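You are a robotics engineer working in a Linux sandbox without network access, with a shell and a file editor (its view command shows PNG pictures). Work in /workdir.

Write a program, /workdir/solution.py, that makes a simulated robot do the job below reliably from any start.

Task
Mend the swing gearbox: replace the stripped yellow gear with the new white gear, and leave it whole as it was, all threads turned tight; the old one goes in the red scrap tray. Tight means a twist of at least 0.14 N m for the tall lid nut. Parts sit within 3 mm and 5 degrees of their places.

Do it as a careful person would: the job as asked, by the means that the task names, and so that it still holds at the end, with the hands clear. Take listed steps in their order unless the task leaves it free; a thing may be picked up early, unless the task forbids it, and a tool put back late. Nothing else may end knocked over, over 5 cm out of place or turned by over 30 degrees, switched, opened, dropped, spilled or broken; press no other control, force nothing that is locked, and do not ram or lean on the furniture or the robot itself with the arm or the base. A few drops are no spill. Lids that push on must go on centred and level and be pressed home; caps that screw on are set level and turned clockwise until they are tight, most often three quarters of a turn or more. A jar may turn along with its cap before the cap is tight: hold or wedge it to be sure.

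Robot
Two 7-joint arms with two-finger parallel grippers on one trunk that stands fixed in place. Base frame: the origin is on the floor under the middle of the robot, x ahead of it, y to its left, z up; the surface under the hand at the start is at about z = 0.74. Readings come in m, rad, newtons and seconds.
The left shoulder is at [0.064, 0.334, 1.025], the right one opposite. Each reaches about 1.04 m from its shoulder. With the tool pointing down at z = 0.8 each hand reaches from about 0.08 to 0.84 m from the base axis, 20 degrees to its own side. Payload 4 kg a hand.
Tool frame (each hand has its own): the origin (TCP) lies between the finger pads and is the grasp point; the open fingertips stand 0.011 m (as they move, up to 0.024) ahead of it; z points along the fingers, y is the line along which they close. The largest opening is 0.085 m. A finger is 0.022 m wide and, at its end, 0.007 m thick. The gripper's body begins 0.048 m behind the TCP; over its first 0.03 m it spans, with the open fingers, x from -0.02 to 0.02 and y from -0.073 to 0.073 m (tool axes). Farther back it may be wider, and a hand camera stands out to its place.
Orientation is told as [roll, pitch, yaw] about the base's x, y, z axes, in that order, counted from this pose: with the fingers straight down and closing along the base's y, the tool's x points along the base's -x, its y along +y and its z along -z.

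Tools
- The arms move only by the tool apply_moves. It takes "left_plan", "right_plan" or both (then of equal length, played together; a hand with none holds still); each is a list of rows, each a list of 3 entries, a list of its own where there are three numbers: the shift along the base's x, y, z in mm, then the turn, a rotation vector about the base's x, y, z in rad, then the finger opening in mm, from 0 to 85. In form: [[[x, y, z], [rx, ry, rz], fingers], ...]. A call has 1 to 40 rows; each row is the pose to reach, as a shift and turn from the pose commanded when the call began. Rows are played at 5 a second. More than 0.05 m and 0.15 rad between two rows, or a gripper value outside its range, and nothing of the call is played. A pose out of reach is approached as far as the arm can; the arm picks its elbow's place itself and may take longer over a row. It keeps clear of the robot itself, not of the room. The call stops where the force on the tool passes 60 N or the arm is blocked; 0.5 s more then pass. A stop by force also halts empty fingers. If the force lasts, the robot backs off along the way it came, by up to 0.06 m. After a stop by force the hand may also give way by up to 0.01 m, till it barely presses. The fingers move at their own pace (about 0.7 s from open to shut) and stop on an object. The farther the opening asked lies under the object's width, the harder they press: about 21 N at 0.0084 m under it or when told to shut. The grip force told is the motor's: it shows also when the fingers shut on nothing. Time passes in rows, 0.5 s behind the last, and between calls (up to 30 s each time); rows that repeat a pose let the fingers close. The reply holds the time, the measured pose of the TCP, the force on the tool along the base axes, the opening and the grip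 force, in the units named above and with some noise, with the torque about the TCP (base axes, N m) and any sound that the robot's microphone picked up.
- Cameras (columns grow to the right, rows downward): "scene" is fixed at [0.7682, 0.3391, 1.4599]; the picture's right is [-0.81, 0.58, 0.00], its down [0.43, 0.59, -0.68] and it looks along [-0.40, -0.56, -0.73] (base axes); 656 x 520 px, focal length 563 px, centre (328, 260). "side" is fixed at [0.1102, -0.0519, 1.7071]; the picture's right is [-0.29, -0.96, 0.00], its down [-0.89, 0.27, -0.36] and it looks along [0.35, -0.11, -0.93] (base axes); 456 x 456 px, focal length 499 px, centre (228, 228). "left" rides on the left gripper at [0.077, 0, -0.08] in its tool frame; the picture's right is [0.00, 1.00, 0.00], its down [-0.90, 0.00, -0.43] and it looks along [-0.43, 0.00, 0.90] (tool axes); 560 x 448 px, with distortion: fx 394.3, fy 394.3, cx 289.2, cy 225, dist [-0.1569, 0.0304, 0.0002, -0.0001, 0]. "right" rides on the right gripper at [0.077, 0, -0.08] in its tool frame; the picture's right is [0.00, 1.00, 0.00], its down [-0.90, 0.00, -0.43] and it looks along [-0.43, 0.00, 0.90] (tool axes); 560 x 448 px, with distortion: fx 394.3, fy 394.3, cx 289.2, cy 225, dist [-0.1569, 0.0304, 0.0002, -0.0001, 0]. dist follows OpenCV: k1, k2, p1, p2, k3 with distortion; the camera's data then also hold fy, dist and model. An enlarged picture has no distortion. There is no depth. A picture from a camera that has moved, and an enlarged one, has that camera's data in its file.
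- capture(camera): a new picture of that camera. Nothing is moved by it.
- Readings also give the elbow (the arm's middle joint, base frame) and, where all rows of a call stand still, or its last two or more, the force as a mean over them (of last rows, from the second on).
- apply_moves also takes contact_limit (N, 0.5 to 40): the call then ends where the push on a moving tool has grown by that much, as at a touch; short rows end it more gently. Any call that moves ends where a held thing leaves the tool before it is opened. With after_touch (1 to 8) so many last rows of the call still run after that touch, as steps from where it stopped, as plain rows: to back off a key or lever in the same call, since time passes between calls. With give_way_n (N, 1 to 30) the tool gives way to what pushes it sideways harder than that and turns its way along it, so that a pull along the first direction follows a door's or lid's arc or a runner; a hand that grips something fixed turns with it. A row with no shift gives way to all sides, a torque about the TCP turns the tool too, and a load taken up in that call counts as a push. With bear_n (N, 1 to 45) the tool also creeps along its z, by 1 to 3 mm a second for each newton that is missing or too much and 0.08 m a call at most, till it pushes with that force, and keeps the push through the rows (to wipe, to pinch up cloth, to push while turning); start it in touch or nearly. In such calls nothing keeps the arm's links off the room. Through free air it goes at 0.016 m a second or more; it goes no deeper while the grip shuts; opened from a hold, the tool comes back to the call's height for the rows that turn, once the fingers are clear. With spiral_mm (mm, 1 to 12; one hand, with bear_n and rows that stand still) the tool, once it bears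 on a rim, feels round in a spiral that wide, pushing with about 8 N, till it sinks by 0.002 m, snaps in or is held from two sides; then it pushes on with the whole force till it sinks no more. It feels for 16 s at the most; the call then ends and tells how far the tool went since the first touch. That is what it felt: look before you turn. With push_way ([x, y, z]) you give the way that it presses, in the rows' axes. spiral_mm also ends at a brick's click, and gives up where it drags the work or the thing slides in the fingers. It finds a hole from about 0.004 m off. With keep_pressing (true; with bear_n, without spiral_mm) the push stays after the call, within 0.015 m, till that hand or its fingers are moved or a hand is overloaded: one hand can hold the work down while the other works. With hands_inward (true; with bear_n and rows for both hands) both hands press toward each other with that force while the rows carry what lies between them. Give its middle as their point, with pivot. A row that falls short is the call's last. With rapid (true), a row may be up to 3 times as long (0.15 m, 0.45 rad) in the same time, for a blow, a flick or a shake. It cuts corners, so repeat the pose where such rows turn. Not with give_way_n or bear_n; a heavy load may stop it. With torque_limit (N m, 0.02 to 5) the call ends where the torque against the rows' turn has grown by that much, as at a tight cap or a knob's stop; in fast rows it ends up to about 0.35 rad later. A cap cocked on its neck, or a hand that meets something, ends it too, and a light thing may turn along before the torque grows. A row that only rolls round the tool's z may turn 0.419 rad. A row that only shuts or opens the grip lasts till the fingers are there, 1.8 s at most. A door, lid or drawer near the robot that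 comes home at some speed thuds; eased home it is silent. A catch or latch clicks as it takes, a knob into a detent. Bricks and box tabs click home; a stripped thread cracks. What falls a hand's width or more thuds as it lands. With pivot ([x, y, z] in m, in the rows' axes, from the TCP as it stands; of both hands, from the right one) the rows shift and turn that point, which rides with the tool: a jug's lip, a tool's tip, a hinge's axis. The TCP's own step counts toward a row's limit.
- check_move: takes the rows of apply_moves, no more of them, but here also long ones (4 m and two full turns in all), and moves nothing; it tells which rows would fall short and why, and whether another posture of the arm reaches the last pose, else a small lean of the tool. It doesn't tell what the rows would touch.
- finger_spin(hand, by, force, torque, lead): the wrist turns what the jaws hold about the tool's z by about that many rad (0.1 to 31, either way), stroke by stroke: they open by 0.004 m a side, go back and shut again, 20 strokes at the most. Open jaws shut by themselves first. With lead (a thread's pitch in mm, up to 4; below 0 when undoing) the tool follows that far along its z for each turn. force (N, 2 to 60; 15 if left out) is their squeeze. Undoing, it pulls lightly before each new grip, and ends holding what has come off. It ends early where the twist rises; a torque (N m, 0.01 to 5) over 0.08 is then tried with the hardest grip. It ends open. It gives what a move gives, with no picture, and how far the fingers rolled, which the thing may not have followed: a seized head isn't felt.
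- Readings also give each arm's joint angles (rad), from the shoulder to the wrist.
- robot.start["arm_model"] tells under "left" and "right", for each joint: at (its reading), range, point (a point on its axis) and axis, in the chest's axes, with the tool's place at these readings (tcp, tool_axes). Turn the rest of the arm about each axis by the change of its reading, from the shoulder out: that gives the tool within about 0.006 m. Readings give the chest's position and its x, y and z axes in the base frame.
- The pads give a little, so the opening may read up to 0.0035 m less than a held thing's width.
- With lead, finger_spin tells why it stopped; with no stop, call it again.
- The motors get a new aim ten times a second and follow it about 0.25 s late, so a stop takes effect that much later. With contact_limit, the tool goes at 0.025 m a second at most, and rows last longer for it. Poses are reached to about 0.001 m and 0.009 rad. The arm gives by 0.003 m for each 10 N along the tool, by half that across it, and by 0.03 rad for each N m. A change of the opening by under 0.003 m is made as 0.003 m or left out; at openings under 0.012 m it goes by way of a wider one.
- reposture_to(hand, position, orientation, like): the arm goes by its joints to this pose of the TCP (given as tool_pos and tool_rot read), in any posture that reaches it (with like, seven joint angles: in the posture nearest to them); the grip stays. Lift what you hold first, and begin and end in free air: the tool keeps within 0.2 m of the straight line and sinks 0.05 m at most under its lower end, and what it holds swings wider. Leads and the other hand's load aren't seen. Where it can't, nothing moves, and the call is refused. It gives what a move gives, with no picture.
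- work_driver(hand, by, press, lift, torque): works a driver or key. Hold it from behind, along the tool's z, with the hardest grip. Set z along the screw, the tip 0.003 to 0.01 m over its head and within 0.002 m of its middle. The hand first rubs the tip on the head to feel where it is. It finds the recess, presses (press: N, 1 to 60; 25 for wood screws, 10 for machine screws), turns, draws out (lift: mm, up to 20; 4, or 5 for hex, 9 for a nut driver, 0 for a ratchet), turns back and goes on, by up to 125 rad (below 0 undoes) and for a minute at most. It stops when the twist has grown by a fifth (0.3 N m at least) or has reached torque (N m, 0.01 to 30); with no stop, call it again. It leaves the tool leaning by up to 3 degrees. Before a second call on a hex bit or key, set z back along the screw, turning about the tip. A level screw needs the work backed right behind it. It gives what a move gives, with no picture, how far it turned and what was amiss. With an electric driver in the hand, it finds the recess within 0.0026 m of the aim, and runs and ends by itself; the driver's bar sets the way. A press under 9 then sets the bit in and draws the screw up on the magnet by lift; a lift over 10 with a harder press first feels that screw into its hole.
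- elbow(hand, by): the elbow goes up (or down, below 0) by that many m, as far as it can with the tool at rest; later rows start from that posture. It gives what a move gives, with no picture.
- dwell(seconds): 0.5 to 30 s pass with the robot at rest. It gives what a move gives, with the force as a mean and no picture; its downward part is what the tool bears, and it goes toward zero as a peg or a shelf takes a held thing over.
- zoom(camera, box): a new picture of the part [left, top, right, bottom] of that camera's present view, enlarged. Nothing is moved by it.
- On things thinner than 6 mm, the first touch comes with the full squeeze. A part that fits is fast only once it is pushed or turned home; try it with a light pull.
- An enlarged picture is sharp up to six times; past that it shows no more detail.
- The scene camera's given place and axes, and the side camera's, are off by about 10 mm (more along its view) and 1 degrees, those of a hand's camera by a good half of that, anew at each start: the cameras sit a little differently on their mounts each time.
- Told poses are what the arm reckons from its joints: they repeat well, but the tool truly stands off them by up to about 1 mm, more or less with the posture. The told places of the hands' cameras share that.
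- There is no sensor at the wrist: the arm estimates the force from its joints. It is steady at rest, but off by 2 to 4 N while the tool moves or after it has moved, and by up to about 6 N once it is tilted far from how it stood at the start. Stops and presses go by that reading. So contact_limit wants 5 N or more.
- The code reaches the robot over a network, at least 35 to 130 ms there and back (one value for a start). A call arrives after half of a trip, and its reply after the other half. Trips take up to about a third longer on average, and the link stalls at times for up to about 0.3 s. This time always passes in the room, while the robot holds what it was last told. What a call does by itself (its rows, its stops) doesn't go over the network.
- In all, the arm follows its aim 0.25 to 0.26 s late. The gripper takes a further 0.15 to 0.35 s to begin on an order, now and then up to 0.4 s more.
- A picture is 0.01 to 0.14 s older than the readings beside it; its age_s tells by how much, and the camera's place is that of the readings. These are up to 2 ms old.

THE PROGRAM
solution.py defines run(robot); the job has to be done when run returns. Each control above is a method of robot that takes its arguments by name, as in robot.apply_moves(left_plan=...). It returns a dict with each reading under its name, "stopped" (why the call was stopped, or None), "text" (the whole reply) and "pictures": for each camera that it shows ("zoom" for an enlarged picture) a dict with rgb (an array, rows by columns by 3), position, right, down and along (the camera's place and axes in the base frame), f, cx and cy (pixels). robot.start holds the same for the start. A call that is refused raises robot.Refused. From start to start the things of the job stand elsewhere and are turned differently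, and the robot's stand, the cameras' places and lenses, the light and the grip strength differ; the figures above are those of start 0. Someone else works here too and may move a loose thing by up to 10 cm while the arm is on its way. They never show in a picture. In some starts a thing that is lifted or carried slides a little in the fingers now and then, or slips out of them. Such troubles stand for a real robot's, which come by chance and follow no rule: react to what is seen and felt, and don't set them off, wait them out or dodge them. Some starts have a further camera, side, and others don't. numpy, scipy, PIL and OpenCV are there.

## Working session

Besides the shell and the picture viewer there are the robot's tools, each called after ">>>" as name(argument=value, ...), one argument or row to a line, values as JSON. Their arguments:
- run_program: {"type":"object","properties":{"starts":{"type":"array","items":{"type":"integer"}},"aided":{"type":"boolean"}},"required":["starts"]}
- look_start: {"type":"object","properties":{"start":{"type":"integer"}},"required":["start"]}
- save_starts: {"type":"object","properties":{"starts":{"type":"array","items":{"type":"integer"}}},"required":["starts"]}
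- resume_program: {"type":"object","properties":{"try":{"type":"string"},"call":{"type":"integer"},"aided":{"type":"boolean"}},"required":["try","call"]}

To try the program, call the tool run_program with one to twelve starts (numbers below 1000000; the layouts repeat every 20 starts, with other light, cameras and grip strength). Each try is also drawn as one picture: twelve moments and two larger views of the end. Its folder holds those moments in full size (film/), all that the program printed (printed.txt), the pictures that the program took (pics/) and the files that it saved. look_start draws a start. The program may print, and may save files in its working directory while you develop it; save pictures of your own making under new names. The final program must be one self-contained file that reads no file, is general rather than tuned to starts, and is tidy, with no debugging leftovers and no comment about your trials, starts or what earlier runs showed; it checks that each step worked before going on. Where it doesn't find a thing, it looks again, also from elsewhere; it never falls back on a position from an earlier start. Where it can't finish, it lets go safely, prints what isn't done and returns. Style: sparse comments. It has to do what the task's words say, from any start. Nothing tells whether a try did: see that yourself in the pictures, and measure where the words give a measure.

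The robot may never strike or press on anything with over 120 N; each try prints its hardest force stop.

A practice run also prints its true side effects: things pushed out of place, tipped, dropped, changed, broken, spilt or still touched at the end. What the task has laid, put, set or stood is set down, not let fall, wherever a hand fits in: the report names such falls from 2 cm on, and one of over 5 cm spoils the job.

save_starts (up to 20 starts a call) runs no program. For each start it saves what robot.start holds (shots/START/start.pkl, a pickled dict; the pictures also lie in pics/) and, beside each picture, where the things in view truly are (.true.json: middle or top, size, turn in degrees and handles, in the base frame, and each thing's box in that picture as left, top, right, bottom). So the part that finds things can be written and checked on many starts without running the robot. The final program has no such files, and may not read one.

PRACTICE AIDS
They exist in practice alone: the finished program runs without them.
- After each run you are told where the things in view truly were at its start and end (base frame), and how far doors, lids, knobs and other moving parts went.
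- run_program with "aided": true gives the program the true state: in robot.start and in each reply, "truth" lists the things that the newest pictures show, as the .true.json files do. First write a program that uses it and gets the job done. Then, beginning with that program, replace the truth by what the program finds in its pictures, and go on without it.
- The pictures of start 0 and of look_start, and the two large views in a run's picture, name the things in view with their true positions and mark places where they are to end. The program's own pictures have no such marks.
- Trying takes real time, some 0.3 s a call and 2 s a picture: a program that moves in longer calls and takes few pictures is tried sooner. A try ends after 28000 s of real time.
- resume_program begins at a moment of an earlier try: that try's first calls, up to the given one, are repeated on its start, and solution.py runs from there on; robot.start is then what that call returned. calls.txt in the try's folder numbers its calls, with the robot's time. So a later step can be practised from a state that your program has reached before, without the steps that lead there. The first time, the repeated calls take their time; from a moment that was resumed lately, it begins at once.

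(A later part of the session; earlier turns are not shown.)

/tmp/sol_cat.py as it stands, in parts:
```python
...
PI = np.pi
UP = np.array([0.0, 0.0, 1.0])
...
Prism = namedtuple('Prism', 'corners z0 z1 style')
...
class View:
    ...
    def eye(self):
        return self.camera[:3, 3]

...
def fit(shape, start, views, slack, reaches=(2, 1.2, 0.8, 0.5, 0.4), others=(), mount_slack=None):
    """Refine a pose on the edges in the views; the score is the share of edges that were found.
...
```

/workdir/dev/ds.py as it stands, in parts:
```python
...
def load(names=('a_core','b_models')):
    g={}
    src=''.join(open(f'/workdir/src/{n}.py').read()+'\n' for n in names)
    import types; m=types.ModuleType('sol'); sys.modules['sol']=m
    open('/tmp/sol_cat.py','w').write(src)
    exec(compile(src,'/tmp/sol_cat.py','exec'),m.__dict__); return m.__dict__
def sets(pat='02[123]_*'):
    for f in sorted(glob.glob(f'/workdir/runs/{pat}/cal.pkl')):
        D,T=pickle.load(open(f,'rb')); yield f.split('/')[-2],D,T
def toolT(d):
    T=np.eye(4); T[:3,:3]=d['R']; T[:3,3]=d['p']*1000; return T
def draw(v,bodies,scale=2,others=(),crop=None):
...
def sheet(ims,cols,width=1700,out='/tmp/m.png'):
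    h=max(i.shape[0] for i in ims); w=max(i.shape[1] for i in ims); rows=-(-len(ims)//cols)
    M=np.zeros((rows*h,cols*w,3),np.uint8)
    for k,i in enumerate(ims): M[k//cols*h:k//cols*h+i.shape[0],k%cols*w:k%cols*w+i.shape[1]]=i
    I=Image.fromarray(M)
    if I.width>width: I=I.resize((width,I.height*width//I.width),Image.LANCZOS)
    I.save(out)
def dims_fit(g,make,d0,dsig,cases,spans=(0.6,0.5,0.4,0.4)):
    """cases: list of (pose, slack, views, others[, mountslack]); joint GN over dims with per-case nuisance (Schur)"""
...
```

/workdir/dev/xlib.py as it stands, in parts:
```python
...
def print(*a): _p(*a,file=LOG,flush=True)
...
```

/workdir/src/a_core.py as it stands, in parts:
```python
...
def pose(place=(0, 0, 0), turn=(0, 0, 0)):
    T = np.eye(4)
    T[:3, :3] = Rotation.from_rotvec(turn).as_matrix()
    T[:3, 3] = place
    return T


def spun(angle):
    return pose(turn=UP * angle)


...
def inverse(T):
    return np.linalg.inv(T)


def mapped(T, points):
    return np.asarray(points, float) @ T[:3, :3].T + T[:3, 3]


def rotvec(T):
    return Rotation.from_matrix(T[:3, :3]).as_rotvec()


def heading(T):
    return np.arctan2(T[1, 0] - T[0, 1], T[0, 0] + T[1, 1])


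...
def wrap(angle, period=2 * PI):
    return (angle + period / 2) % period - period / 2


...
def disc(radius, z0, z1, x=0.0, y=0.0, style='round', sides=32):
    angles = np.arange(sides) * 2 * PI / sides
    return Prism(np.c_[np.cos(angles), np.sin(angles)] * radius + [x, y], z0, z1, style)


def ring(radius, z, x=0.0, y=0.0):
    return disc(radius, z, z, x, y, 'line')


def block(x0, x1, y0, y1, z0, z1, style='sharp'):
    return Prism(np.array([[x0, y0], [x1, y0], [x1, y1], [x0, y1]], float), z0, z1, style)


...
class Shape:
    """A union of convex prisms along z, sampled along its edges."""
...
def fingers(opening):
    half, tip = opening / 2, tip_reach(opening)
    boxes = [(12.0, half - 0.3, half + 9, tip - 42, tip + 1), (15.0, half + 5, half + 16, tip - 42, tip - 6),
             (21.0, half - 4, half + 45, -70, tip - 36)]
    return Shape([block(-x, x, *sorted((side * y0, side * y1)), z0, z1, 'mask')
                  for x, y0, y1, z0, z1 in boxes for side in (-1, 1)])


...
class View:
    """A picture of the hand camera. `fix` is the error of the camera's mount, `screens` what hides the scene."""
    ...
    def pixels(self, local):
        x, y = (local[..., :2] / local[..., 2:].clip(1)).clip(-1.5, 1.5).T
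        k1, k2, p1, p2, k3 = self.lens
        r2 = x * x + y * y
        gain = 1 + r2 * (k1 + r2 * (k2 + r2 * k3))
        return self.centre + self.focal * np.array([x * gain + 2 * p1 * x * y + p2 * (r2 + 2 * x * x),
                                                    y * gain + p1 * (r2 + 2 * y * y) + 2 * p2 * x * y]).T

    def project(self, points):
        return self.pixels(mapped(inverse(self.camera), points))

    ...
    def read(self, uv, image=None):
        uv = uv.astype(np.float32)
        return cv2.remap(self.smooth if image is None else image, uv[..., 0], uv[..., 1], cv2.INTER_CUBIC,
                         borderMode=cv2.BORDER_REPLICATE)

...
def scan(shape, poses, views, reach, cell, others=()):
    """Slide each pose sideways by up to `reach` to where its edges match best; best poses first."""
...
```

View /tmp/m.png

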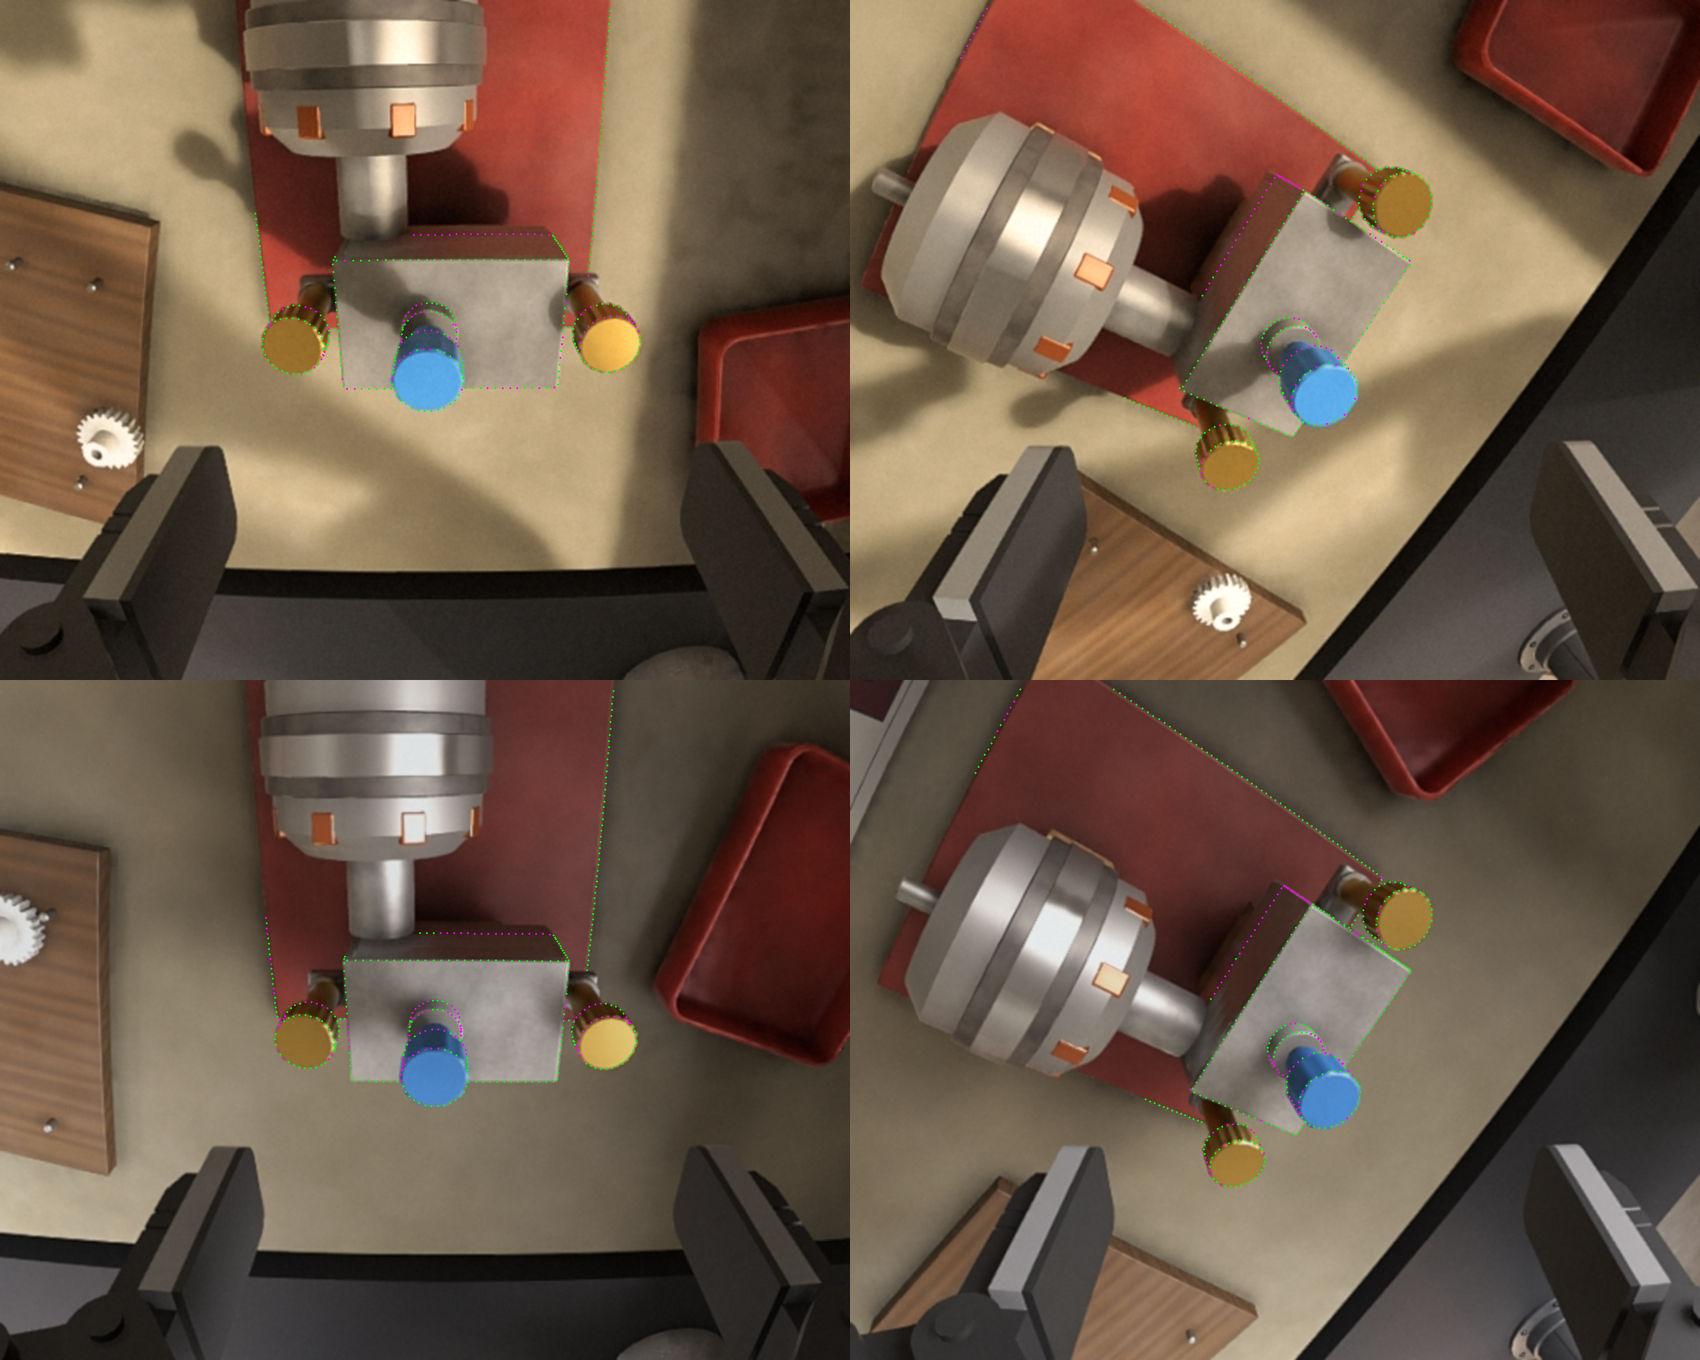

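```bash
cd /workdir; python - <<'E'
import sys; sys.path.insert(0,'dev')
from ds import *
import cv2
ims=[]
for r in ('012','013','015','016'):
    D=pickle.load(open(f'runs/{r}_start0/cal.pkl','rb'))
    for i,d in enumerate(D):
        print(r,i,{k:(np.round(v,4) if k=='p' else v) for k,v in d.items() if k in('tag','p','w')},round(d['pic']['f']))
        im=d['pic']['rgb'].copy(); cv2.putText(im,f'{r}/{i}',(5,30),0,1,(255,255,0),2); ims.append(im)
sheet(ims,7,1960)
E
```

```text
012 0 {'p': array([ 0.417, -0.007,  0.82 ]), 'w': 0.0199} 1072
012 1 {'p': array([ 0.39 , -0.157,  0.888]), 'w': 0.0616} 702
012 2 {'p': array([ 0.39 , -0.156,  0.893]), 'w': 0.0459} 394
012 3 {'p': array([0.345, 0.036, 0.89 ]), 'w': 0.0624} 394
012 4 {'p': array([ 0.39 , -0.147,  0.89 ]), 'w': 0.0851} 819
012 5 {'p': array([ 0.4  , -0.157,  0.89 ]), 'w': 0.0851} 819
012 6 {'p': array([ 0.423, -0.157,  0.883]), 'w': 0.0851} 819
012 7 {'p': array([ 0.39 , -0.167,  0.89 ]), 'w': 0.0851} 819
013 0 {'p': array([ 0.39 , -0.15 ,  0.837]), 'w': 0.014} 1057
013 1 {'p': array([ 0.39 , -0.15 ,  0.889]), 'w': 0.014} 1060
013 2 {'p': array([0.293, 0.068, 0.812]), 'w': 0.0263} 1076
013 3 {'p': array([ 0.391, -0.15 ,  0.895]), 'w': 0.0148} 1060
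013 4 {'p': array([ 0.413, -0.336,  0.895]), 'w': 0.03} 394
013 5 {'p': array([ 0.39 , -0.15 ,  0.895]), 'w': 0.03} 820
013 6 {'p': array([ 0.273, -0.126,  0.8  ]), 'w': 0.03} 1075
013 7 {'p': array([ 0.39 , -0.15 ,  0.892]), 'w': 0.0148} 1065
013 8 {'p': array([ 0.39 , -0.151,  0.869]), 'w': 0.0148} 1079
015 0 {'p': array([ 0.273, -0.126,  0.772]), 'w': 0.0148} 1329
015 1 {'p': array([ 0.391, -0.149,  0.889]), 'w': 0.0148} 1329
015 2 {'p': array([ 0.39 , -0.151,  0.824]), 'w': 0.0148} 1329
015 3 {'p': array([ 0.39 , -0.151,  0.824]), 'w': 0.0148} 1059
015 4 {'p': array([ 0.391, -0.15 ,  0.885]), 'w': 0.026} 1358
015 5 {'p': array([ 0.391, -0.15 ,  0.89 ]), 'w': 0.0263} 1079
015 6 {'p': array([0.346, 0.035, 0.89 ]), 'w': 0.0624} 702
015 7 {'p': array([ 0.39 , -0.157,  0.895]), 'w': 0.0459} 394
015 8 {'p': array([ 0.39 , -0.157,  0.831]), 'w': 0.0459} 394
016 0 {'p': array([ 0.391, -0.158,  0.891]), 'w': 0.0624} 614
016 1 {'p': array([ 0.39 , -0.206,  0.875]), 'w': 0.0199} 1194
016 2 {'p': array([ 0.391, -0.106,  0.875]), 'w': 0.0196} 1194
```

View /tmp/m.png

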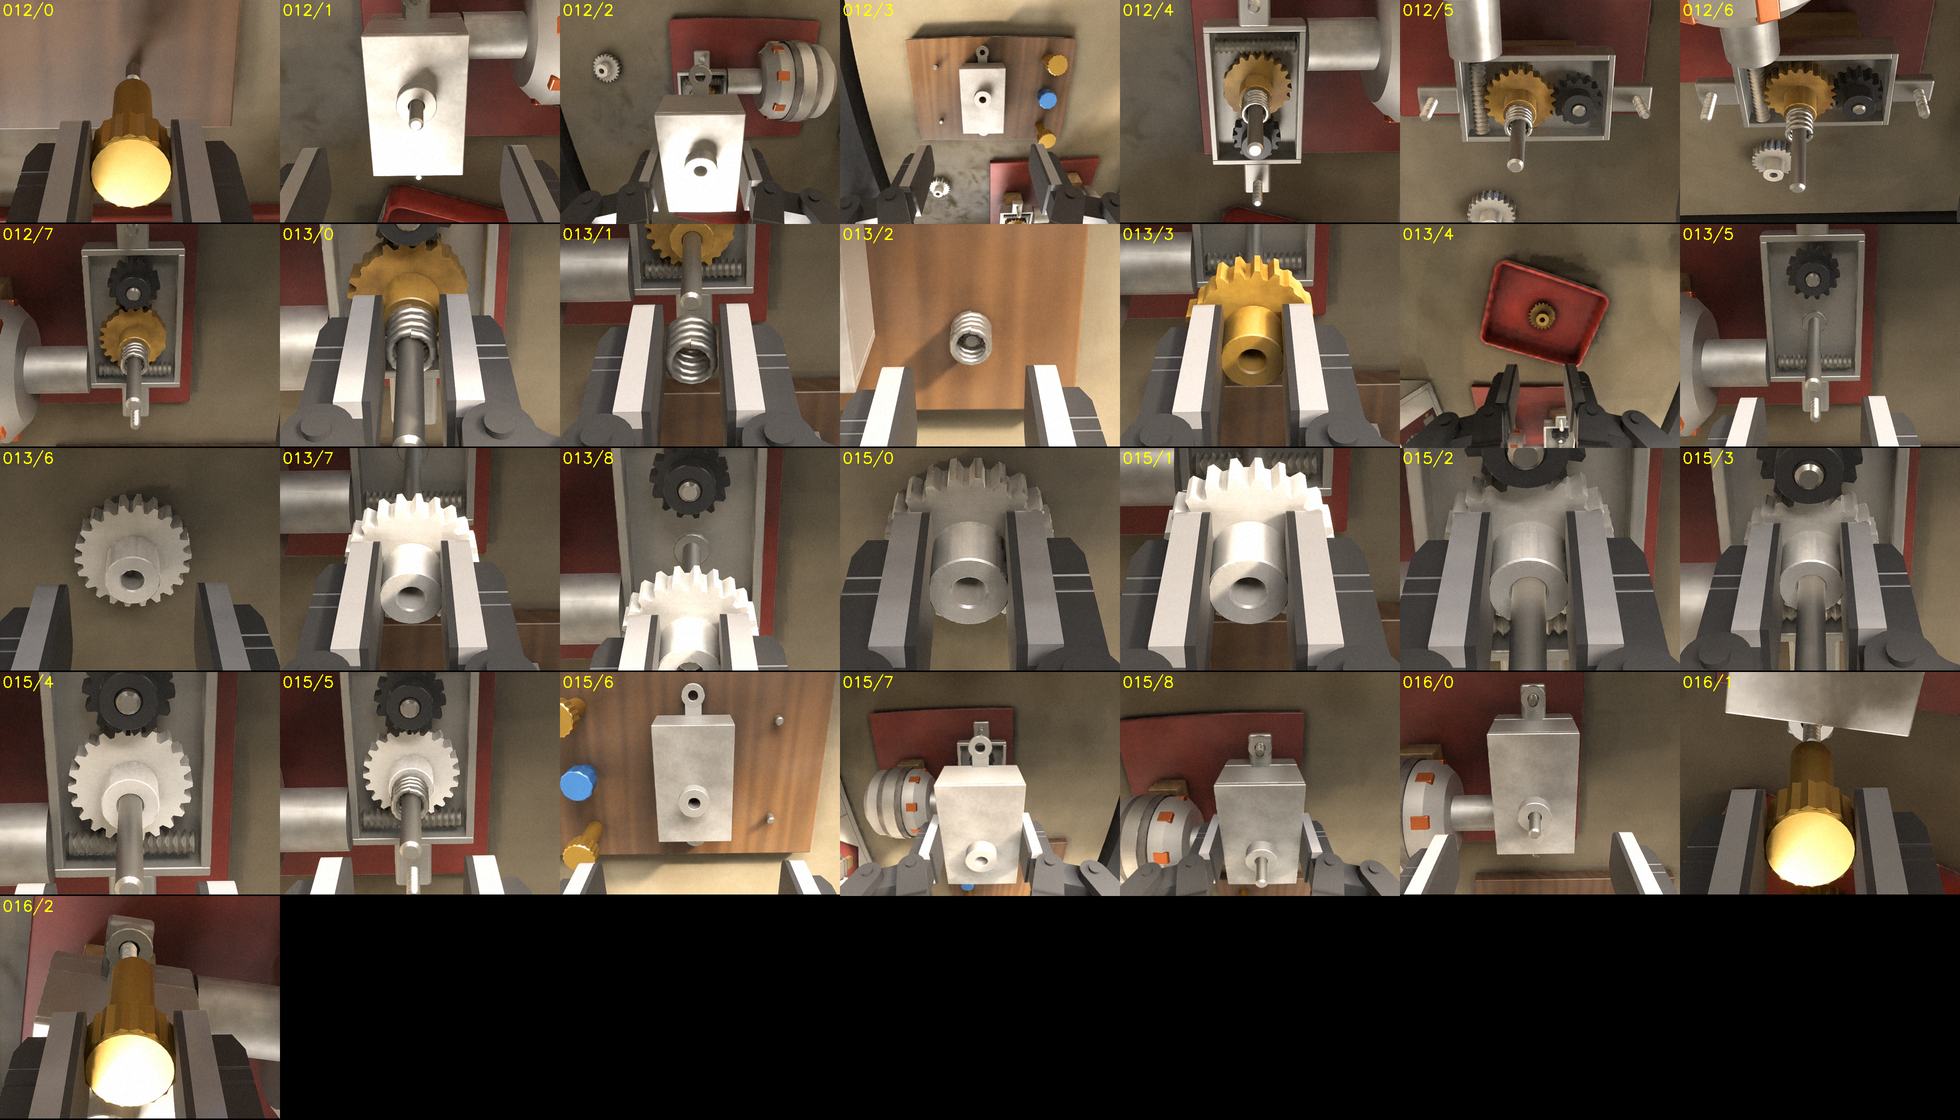

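```bash
cd /workdir; cat > dev/t5.py <<'E'
import sys,time; sys.path.insert(0,'/workdir/dev')
from ds import *
from scipy.optimize import least_squares
g=load(['a_core']); globals().update(g)
sh=Shape([block(-23,23,-44,30,58,88),disc(9.77,112.4,124),disc(9.7,91.5,102,0,42),disc(9.7,91.5,102,0,-56),block(-36,134,-72,78,0,7.6),disc(9,88,95),
      block(-22,22,-43,29,8,58,'mask'),block(42,140,-24,62,8,112,'mask'),block(20,50,6,30,55,85,'mask'),disc(6,95,112,style='mask'),disc(6.5,8,91,0,42,'mask'),disc(6.5,8,91,0,-56,'mask')],2.5)
LOOSE=[8,8,12,.02,.02,.05]
def calibrate(V,P):
    seen=[]
    for v in V:
        v.fix=np.eye(4)
        push=(P[:3,3]+UP*90-v.eye); push/=np.linalg.norm(push)
        c=scan(sh,[pose(push*d)@P@spun(a) for d in(-16,-8,0,8,16) for a in (-.04,0,.04)],[v],36,1.5)
        m=max((fit(sh,T,[v],LOOSE,(4,2.5,1.5,.8)) for T in c[:2]),key=lambda m:m.score)
        if m.score>.5: seen.append((v,m.pose))
    keys=sh.points[::25]
    def res(x):
        F,G=pose(x[:3],x[3:6]),P@pose(x[6:9],x[9:])
        return np.concatenate([(v.pixels(mapped(inverse(v.told@F)@G,keys))-v.project(mapped(T,keys))).ravel() for v,T in seen]+[x/[6,6,10,.015,.015,.015,20,20,2,.003,.003,.1]])
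    x=least_squares(res,np.zeros(12),loss='soft_l1',x_scale=[1,1,1,.01,.01,.01]*2).x
    for v in V: v.fix=pose(x[:3],x[3:6])
    G=pose(P[:3,3]*[1,1,0]+UP*740+P[:3,:3]@x[6:9]*[1,1,0])@spun(heading(P)+x[11])
    return fit(sh,G,V,[3,3,1,.003,.003,.02],(2,1.2,.8,.5),mount_slack=[3,3,3,.01,.01,.01]),len(seen)
out={}
rng=np.random.default_rng(0)
for name,D,T in sets():
    V=[View(d['pic'],np.eye(4),[(fingers(d['w']*1000),toolT(d))]) for d in D if d['tag'] in('cal','survey')]
    c=np.array(T['blue swing knob']['centre'])*1000; P=pose([c[0],c[1],740])
    t=time.time(); m,n=calibrate(V,pose(rng.normal(0,6,3)*[1,1,0])@P@spun(rng.normal(0,.03)))
    print(name,n,'%.2f %.1fs'%(m.score,time.time()-t),m.pose[:3,3]-P[:3,3],rotvec(m.pose),V[0].fix[:3,3],rotvec(V[0].fix))
    # single-view residuals with z fixed
    r=[(fit(sh,m.pose,[v],[2,2,.01,1e-4,1e-4,.02],(1,.6)).pose-m.pose)[:2,3] for v in V[2:]]
    print('      ',np.round(np.ravel(r),1))
    out[name]=V[0].fix
D=pickle.load(open('runs/008_start0/cal.pkl','rb'))
V=[View(d['pic'],np.eye(4)) for d in D[:13]]; m,n=calibrate(V,pose([390,-150,740])); out['s0']=V[0].fix; print(m,n)
pickle.dump(out,open('dev/fix.pkl','wb'))
E
time python dev/t5.py
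```

```text
021_start4 8 0.81 2.0s [0.096 0.784 0.171] [ 0.003 -0.002  0.001] [ 4.231 -0.37  -2.768] [ 0.    -0.006  0.001]
       [-0.  -0.1 -0.1 -0.1  0.1  0.1  0.1 -0.   0.  -0.  -0.   0.1]
021_start5 8 0.79 1.9s [-0.182  0.37  -0.063] [ 0.002 -0.    -0.002] [-1.136  2.229 -1.133] [-0.003 -0.009 -0.002]
       [ 0.1  0.  -0.  -0.1  0.  -0.1 -0.1  0.2 -0.2 -0.   0.1 -0. ]
022_start20 8 0.77 2.0s [-0.376  0.679  0.167] [ 0.001  0.    -0.   ] [ 2.115 -1.994 -1.168] [0.005 0.003 0.009]
       [-0.1 -0.1 -0.   0.  -0.   0.1  0.1 -0.2  0.2 -0.  -0.1  0.2]
022_start21 7 0.76 2.1s [-0.178  0.203 -0.206] [0.002 0.    0.002] [-5.047 -5.69  12.132] [-0.002 -0.004 -0.012]
       [-0.  -0.1 -0.   0.   0.  -0.   0.1  0.1 -0.  -0.1  0.   0.1]
022_start22 8 0.81 2.0s [-0.414  0.201 -0.205] [-0.     0.001  0.001] [1.422 2.519 3.783] [-0.002  0.008  0.002]
       [-0.   0.  -0.  -0.   0.   0.  -0.  -0.1 -0.   0.  -0.  -0. ]
022_start23 8 0.78 2.0s [-0.794  0.143  0.088] [0.002 0.001 0.001] [-3.237  4.315  4.063] [-0.003 -0.002  0.002]
       [-0.1  0.   0.   0.1  0.  -0.2 -0.1  0.   0.1 -0.   0.  -0.1]
022_start26 8 0.73 2.0s [-0.33   0.103  0.064] [ 0.002  0.002 -0.001] [-3.181  4.738  6.831] [ 0.004 -0.002  0.006]
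       [ 0.1  0.1  0.1 -0.1 -0.  -0.  -0.1  0.2 -0.  -0.1  0.2 -0.1]
022_start27 8 0.78 2.2s [0.321 0.074 0.172] [ 0.001 -0.002  0.001] [-2.084  2.971  0.477] [-0.004  0.009 -0.007]
       [ 0.1  0.  -0.1  0.   0.  -0.1 -0.1 -0.   0.1  0.1 -0.1  0. ]
022_start28 8 0.77 2.1s [0.239 0.514 0.34 ] [ 0.002 -0.001  0.003] [  6.471  -8.039 -12.159] [-0.     0.005  0.004]
       [ 0.1  0.1 -0.1 -0.1  0.   0.   0.  -0.1 -0.2  0.   0.   0.1]
022_start29 8 0.78 2.4s [ 0.078 -0.056  0.242] [ 0.002 -0.001 -0.001] [-2.971 -0.171  3.863] [ 0.    -0.001  0.007]
       [ 0.  -0.  -0.  -0.  -0.   0.   0.2 -0.  -0.2 -0.1  0.1  0.2]
022_start30 8 0.72 2.2s [ 0.092 -0.132 -0.65 ] [ 0.     0.001 -0.001] [ -0.46   -6.315 -10.401] [-0.002  0.003 -0.005]
       [-0.1  0.2  0.1  0.   0.1 -0.2  0.   0.1 -0.4 -0.1  0.2 -0.1]
023_start31 8 0.82 2.3s [ 0.51   0.119 -0.466] [ 0.003 -0.001  0.001] [ 0.859 -1.629 -9.333] [-0.017 -0.005  0.011]
       [-0.2 -0.1 -0.1  0.   0.2  0.1 -0.  -0.  -0.   0.2  0.1 -0.2]
023_start32 8 0.77 2.3s [ 0.237 -0.581 -0.094] [ 0.001 -0.001  0.   ] [-0.17  13.003  0.221] [-0.001 -0.     0.011]
       [-0.1 -0.1 -0.   0.2 -0.1 -0.1  0.  -0.1  0.2 -0.  -0.1  0.1]
023_start33 8 0.73 2.2s [-0.515 -0.876 -0.481] [-0.001  0.002 -0.001] [-1.898  0.242  4.643] [-0.012  0.002 -0.006]
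       [ 0.1  0.  -0.1 -0.1  0.2 -0.1  0.   0.2 -0.2 -0.1  0.  -0.1]
023_start34 8 0.77 2.3s [-0.114  0.295  0.05 ] [ 0.003 -0.001 -0.001] [ 2.697  3.446 -3.061] [-0.013  0.004  0.008]
       [ 0.1 -0.1  0.  -0.1 -0.1  0.1 -0.1  0.2 -0.  -0.   0.1 -0.1]
023_start35 8 0.82 2.2s [ 0.416  0.138 -0.14 ] [ 0.003 -0.001 -0.   ] [ 6.202 -1.643  0.801] [ 0.005 -0.     0.004]
       [ 0.1 -0.2 -0.1  0.  -0.   0.  -0.  -0.   0.   0.  -0.   0.1]
023_start36 8 0.75 2.2s [ 0.169  0.846 -0.516] [ 0.002 -0.002  0.003] [-7.405 -0.893 -2.142] [ 0.007  0.007 -0.008]
       [ 0.   0.  -0.1 -0.   0.1 -0.1  0.   0.1 -0.  -0.  -0.   0. ]
023_start37 8 0.75 2.2s [ 0.393 -0.402 -0.035] [-0.     0.001  0.001] [  4.658  -0.535 -18.128] [-0.01  -0.004 -0.004]
       [ 0.1  0.1 -0.1 -0.1  0.2 -0.2  0.   0.1  0.1 -0.  -0.2  0.1]
023_start38 8 0.83 2.1s [ 0.31  -0.055 -0.004] [ 0. -0. -0.] [-0.242 10.61   6.906] [-0.001 -0.002 -0.003]
       [-0.   0.1  0.   0.  -0.  -0.1 -0.1 -0.  -0.  -0.   0.   0. ]
023_start39 8 0.77 2.1s [-0.18   1.161  0.637] [ 0.003 -0.001  0.004] [ 1.471  1.193 -3.405] [ 0.009 -0.007  0.009]
       [ 0.3  0.1  0.1 -0.  -0.2 -0.1 -0.   0.   0.1 -0.  -0.1  0.1]
Match(pose=array([[   1.   ,   -0.008,   -0.003,  390.276],
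       [   0.008,    1.   ,   -0.003, -149.345],
       [   0.003,    0.003,    1.   ,  740.414],
       [   0.   ,    0.   ,    0.   ,    1.   ]]), score=np.float32(0.76807487)) 13
real	0m50.197s
user	0m53.787s
sys	0m0.290s
```

```bash
cd /workdir; cat > dev/t6.py <<'E'
import sys,time; sys.path.insert(0,'/workdir/dev')
from ds import *
g=load(['a_core']); globals().update(g)
FIX=pickle.load(open('dev/fix.pkl','rb'))
def views(name,D,tags): return [View(d['pic'],FIX[name],[(fingers(d['w']*1000),toolT(d))]) for d in D if d['tag'] in tags]
N=22
def gear(d):
    rt,rr,wt,wr,rh,rb,zd,zh=d
    tooth=np.array([[np.sqrt(rr*rr-wr*wr),-wr],[rt,-wt],[rt,wt],[np.sqrt(rr*rr-wr*wr),wr]])
    pts=np.vstack([tooth@spun(2*PI*k/N)[:2,:2].T for k in range(N)])
    return Shape([Prism(pts,zd,zd,'line'),disc(rh,zd,zh),ring(rb,zh),disc(13,0,zd,style='mask')],1.5)
d0=[15.5,13.3,.6,1.3,7.5,3.3,8,20]; sh=gear(d0); cases=[]; ims=[]
for name,D,T in sets():
    t=T['new white gear']
    if t['tilt']: continue
    V=views(name,D,['gear']); P=pose(np.array(t['centre'])*1000-UP*10)
    a=np.arange(720)*PI/360
    prof=V[0].read(V[0].project(mapped(P,np.c_[14.4*np.cos(a),14.4*np.sin(a),8+0*a]))[None])[0].sum(1)
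    c=scan(sh,[P@spun(k*2*PI/N/6) for k in range(6)],V,4,.3)
    m=fit(sh,c[0],V,[1,1,1,.003,.003,.05],(.8,.5,.3))
    print(name,np.abs(np.fft.rfft(prof))[10:40].argmax()+10,'%.2f'%m.score,m.pose[:3,3]-P[:3,3],'%.1f'%np.degrees(wrap(heading(m.pose)-np.radians(t['yaw']),2*PI/N)))
    cases.append(dict(pose=m.pose,slack=[1,1,1,.003,.003,.05],views=V))
d,sd,sc=dims_fit(g,gear,d0,[.5,.5,.3,.3,.3,.3,.3,.3],cases,(.4,.3,.3)); print(d,sd,sc)
ims+=[draw(c['views'][1],[(gear(d),c['fit'])],crop=420) for c in cases[:4]]
def board(d):
    hx,hy,z,xa,ya,xb,yb,ra,rb,zp=d
    return Shape([block(-hx,hx,-hy,hy,0,z)]+[disc(ra,z,zp,xa,y,sides=12) for y in(-ya,0,ya)]+[disc(rb,z,zp,xb,y,sides=12) for y in(-yb,yb)],3)
d0=[95,65,12,62,42,-62,34,2.1,2.4,21]; sh=board(d0); cases=[]
for name,D,T in sets():
    t=T['gearbox parts board']; V=views(name,D,['board','gear','survey']); P=pose(np.array(t['centre'])*[1000,1000,0]+UP*740)@spun(np.radians(t['yaw']+90))
    m=fit(sh,P,V,[2,2,1,.003,.003,.02],(2,1.2,.8))
    print(name,'%.2f'%m.score,m.pose[:3,3]-P[:3,3],rotvec(inverse(P)@m.pose))
    cases.append(dict(pose=m.pose,slack=[1,1,1,.003,.003,.02],views=V))
d,sd,sc=dims_fit(g,board,d0,[.5]*10,cases,(.6,.4,.4)); print(d,sd,sc)
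ims+=[draw(c['views'][2],[(board(d),c['fit'])],crop=840) for c in cases[6:8]]
sheet([np.vstack([np.hstack(ims[:4]),np.hstack(ims[4:])])],1)
E
time python dev/t6.py
```

```text
021_start5 21 0.37 [-0.253  0.214  1.086] 2.4
022_start20 20 0.27 [-0.635  0.057  0.173] 7.1
022_start26 21 0.28 [-0.547 -0.459  0.691] -7.7
022_start27 21 0.37 [-0.052  0.238  0.546] 4.5
022_start28 20 0.35 [-1.156  0.347  0.656] 2.0
022_start29 21 0.20 [-0.596 -0.881 -0.505] 3.9
022_start30 21 0.29 [-0.291 -0.019  0.201] 7.6
023_start31 21 0.22 [ 0.076  0.026 -0.286] 5.6
023_start32 11 0.28 [ 0.06  -0.795  1.124] 7.5
023_start33 21 0.22 [ 0.563 -0.709  0.745] 3.2
023_start34 20 0.28 [-0.677  0.365  1.146] 1.6
023_start35 21 0.19 [0.018 0.147 0.64 ] -7.7
023_start36 20 0.32 [-0.649  0.789  0.541] 3.0
023_start39 20 0.30 [-1.737  0.281  0.544] 7.8
[15.514 13.277  0.659  1.356  7.525  3.201  8.153 19.927] [0.012 0.052 0.21  0.219 0.004 0.005 0.168 0.167] [0.455 0.29  0.335 0.444 0.456 0.256 0.317 0.261 0.321 0.281 0.347 0.228 0.407 0.318]
021_start4 0.74 [0.203 0.732 0.024] [ 0.001 -0.002  0.002]
021_start5 0.66 [-0.125  0.541  0.19 ] [-0.006 -0.001  0.001]
022_start20 0.77 [0.063 0.209 0.805] [-0.009  0.008 -0.001]
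022_start21 0.61 [-0.852 -0.126  0.188] [-0.003  0.002 -0.001]
022_start22 0.64 [-0.596  0.239 -0.229] [-0.005  0.006 -0.   ]
022_start23 0.60 [-0.712  0.265  0.151] [-0.001 -0.003  0.005]
022_start26 0.57 [0.289 0.278 0.573] [-0.002  0.003 -0.   ]
022_start27 0.78 [ 0.452 -0.213  1.252] [-0.01   0.001  0.003]
022_start28 0.43 [-0.621  0.626  0.48 ] [0.006 0.    0.003]
022_start29 0.56 [-0.092 -0.026  0.986] [0.001 0.001 0.001]
022_start30 0.60 [-0.04  -0.424 -0.117] [-0.006 -0.004 -0.004]
023_start31 0.72 [0.554 0.201 0.582] [-0.002  0.001  0.001]
023_start32 0.72 [ 0.508 -0.851  0.284] [-0.002 -0.002 -0.002]
023_start33 0.46 [ 0.06  -0.236 -1.097] [-0.001  0.003  0.007]
023_start34 0.49 [-0.427  0.351  0.873] [-0.002  0.001 -0.006]
023_start35 0.65 [0.372 0.095 1.385] [-0.008 -0.     0.004]
023_start36 0.65 [-0.385  0.819 -1.127] [-0.001 -0.001 -0.001]
023_start37 0.57 [ 0.3   -0.108  0.026] [ 0.004 -0.007 -0.007]
023_start38 0.74 [-0.189  0.155 -0.421] [-0.002  0.002  0.004]
023_start39 0.54 [-0.822  0.966  0.086] [-0.001  0.     0.006]
[ 95.018  64.849  11.363  61.943  41.929 -61.927  33.916   2.073   2.341  20.119] [0.016 0.014 0.053 0.024 0.022 0.022 0.016 0.008 0.009 0.062] [0.771 0.712 0.796 0.607 0.63  0.561 0.598 0.807 0.401 0.573 0.609 0.731 0.757 0.501 0.538 0.642 0.623 0.554 0.749 0.601]
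real	0m10.175s
user	0m9.660s
sys	0m0.667s
```

View /tmp/m.png

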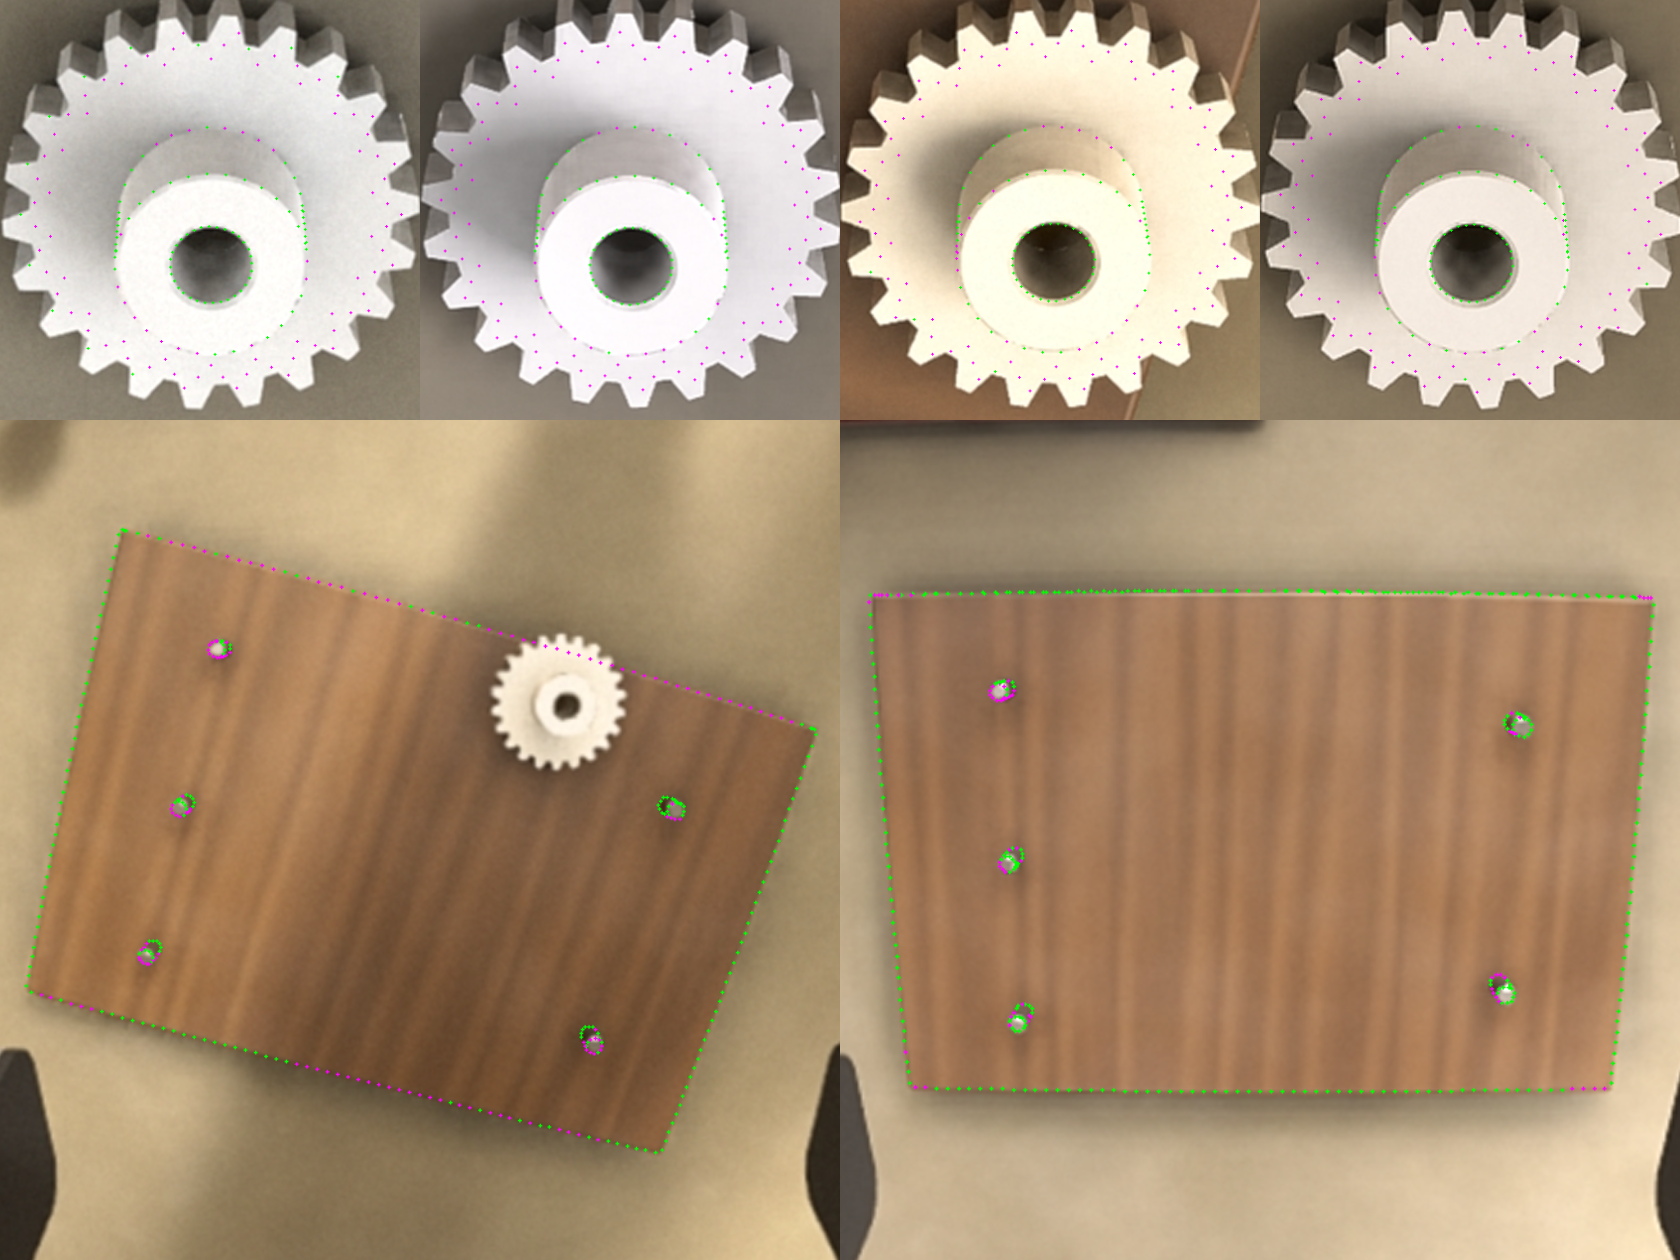

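```bash
cd /workdir; sed -i 's/^d0=\[15.5,13.3,.6,1.3,7.5,3.3,8,20\]/d0=[18.2,15.4,.7,1.5,7.5,3.2,8,20]/; s/14\.4\*/16.8*/g; s/disc(13,0,zd/disc(15,0,zd/' dev/t6.py; sed -i '/^def board/,$d' dev/t6.py; cat >> dev/t6.py <<'E'
fix=FIX['s0']
def V0(r,i):
    d=pickle.load(open(f'runs/{r}_start0/cal.pkl','rb'))[i]; return View(d['pic'],fix,[(fingers(d['w']*1000),toolT(d))]),toolT(d)
def housing(d):
    hw,y0,y1,z1,t,z0,zs,rs,zt,rt,lw,la,lb,zp,yp,rp=d
    return Shape([block(-hw,hw,y0,y1,z1,z1,'line'),block(-hw+t,hw-t,y0+t,y1-t,z1,z1,'line'),block(-hw,hw,y0,y1,z0,z1-.5,'mask'),
      disc(rs,74,zs,sides=16),disc(rt,z1,zt,0,42,sides=12),disc(rt,z1,zt,0,-56,sides=12),block(-lw,lw,y1,la,z1,z1,'line'),block(-lw,lw,lb,y0,z1,z1,'line'),ring(rp,zp,0,yp),
      block(-36,134,-72,78,0,7.6),block(42,140,-24,62,8,112,'mask'),block(20,50,6,30,55,85,'mask')],2.5)
d0=[23,-44,30,58,2.5,48,111,3,73.5,2.5,6,49,-63,70,-27,3]; sh=housing(d0)
V=[V0('012',i)[0] for i in(4,5,6,7)]+[V0('013',5)[0],V0('015',4)[0]]
cases=[dict(pose=pose([390.28,-149.35,740.4]),slack=[1,1,.1,.003,.003,.02],views=V[:4])]
d,sd,sc=dims_fit(g,housing,d0,[.3,.3,.3,.3,1,.1,1,.3,1,.3,1,2,2,2,.3,.5],cases,(1.5,1,.7,.5,.4,.3)); print(d,sd,sc,cases[0]['fit'])
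ims+=[draw(v,[(housing(d),cases[0]['fit'])],scale=1.5) for v in V[:4]]
sheet([np.vstack([np.hstack(ims[:4]),np.hstack([i[:660] for i in ims[4:6]]),np.hstack([i[:660] for i in ims[6:8]])])],1)
E
time python dev/t6.py
```

```text
021_start5 22 0.35 [-0.368  0.181  0.933] 5.1
022_start20 23 0.32 [-0.587  0.074  0.294] 6.9
022_start26 23 0.37 [-0.528 -0.484  0.483] 6.9
022_start27 22 0.44 [0.016 0.24  0.377] 6.2
022_start28 23 0.43 [-1.11   0.389  0.563] 5.2
022_start29 23 0.24 [-0.563 -0.361  0.49 ] 4.8
022_start30 22 0.35 [-0.264 -0.028  0.187] 6.1
023_start31 22 0.31 [ 0.055  0.086 -0.127] 6.4
023_start32 22 0.36 [ 0.039 -0.78   0.934] 6.3
023_start33 22 0.25 [ 0.571 -0.611  0.335] 5.3
023_start34 23 0.34 [-0.725  0.322  1.07 ] 4.9
023_start35 22 0.26 [0.066 0.209 0.461] 6.0
023_start36 23 0.42 [-0.583  0.832  0.347] 5.6
023_start39 22 0.39 [-1.738  0.324  0.787] 6.2
[18.169 15.308  0.567  1.557  7.521  3.183  7.995 20.076] [0.022 0.014 0.017 0.013 0.005 0.005 0.167 0.167] [0.414 0.324 0.394 0.482 0.469 0.329 0.372 0.323 0.379 0.316 0.388 0.327 0.434 0.424]
[ 22.921 -43.932  29.914  58.41    2.682  48.    110.803   3.06   73.539   2.466   6.049  48.438 -63.004  69.887 -27.306   3.006] [0.029 0.036 0.042 0.072 0.03  0.1   0.122 0.023 0.105 0.032 0.051 0.098 0.084 0.111 0.056 0.035] [0.499] [[   1.      -0.005   -0.001  390.227]
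 [   0.005    1.       0.001 -149.642]
 [   0.001   -0.001    1.     740.444]
 [   0.       0.       0.       1.   ]]
real	0m6.709s
user	0m6.685s
sys	0m0.228s
```

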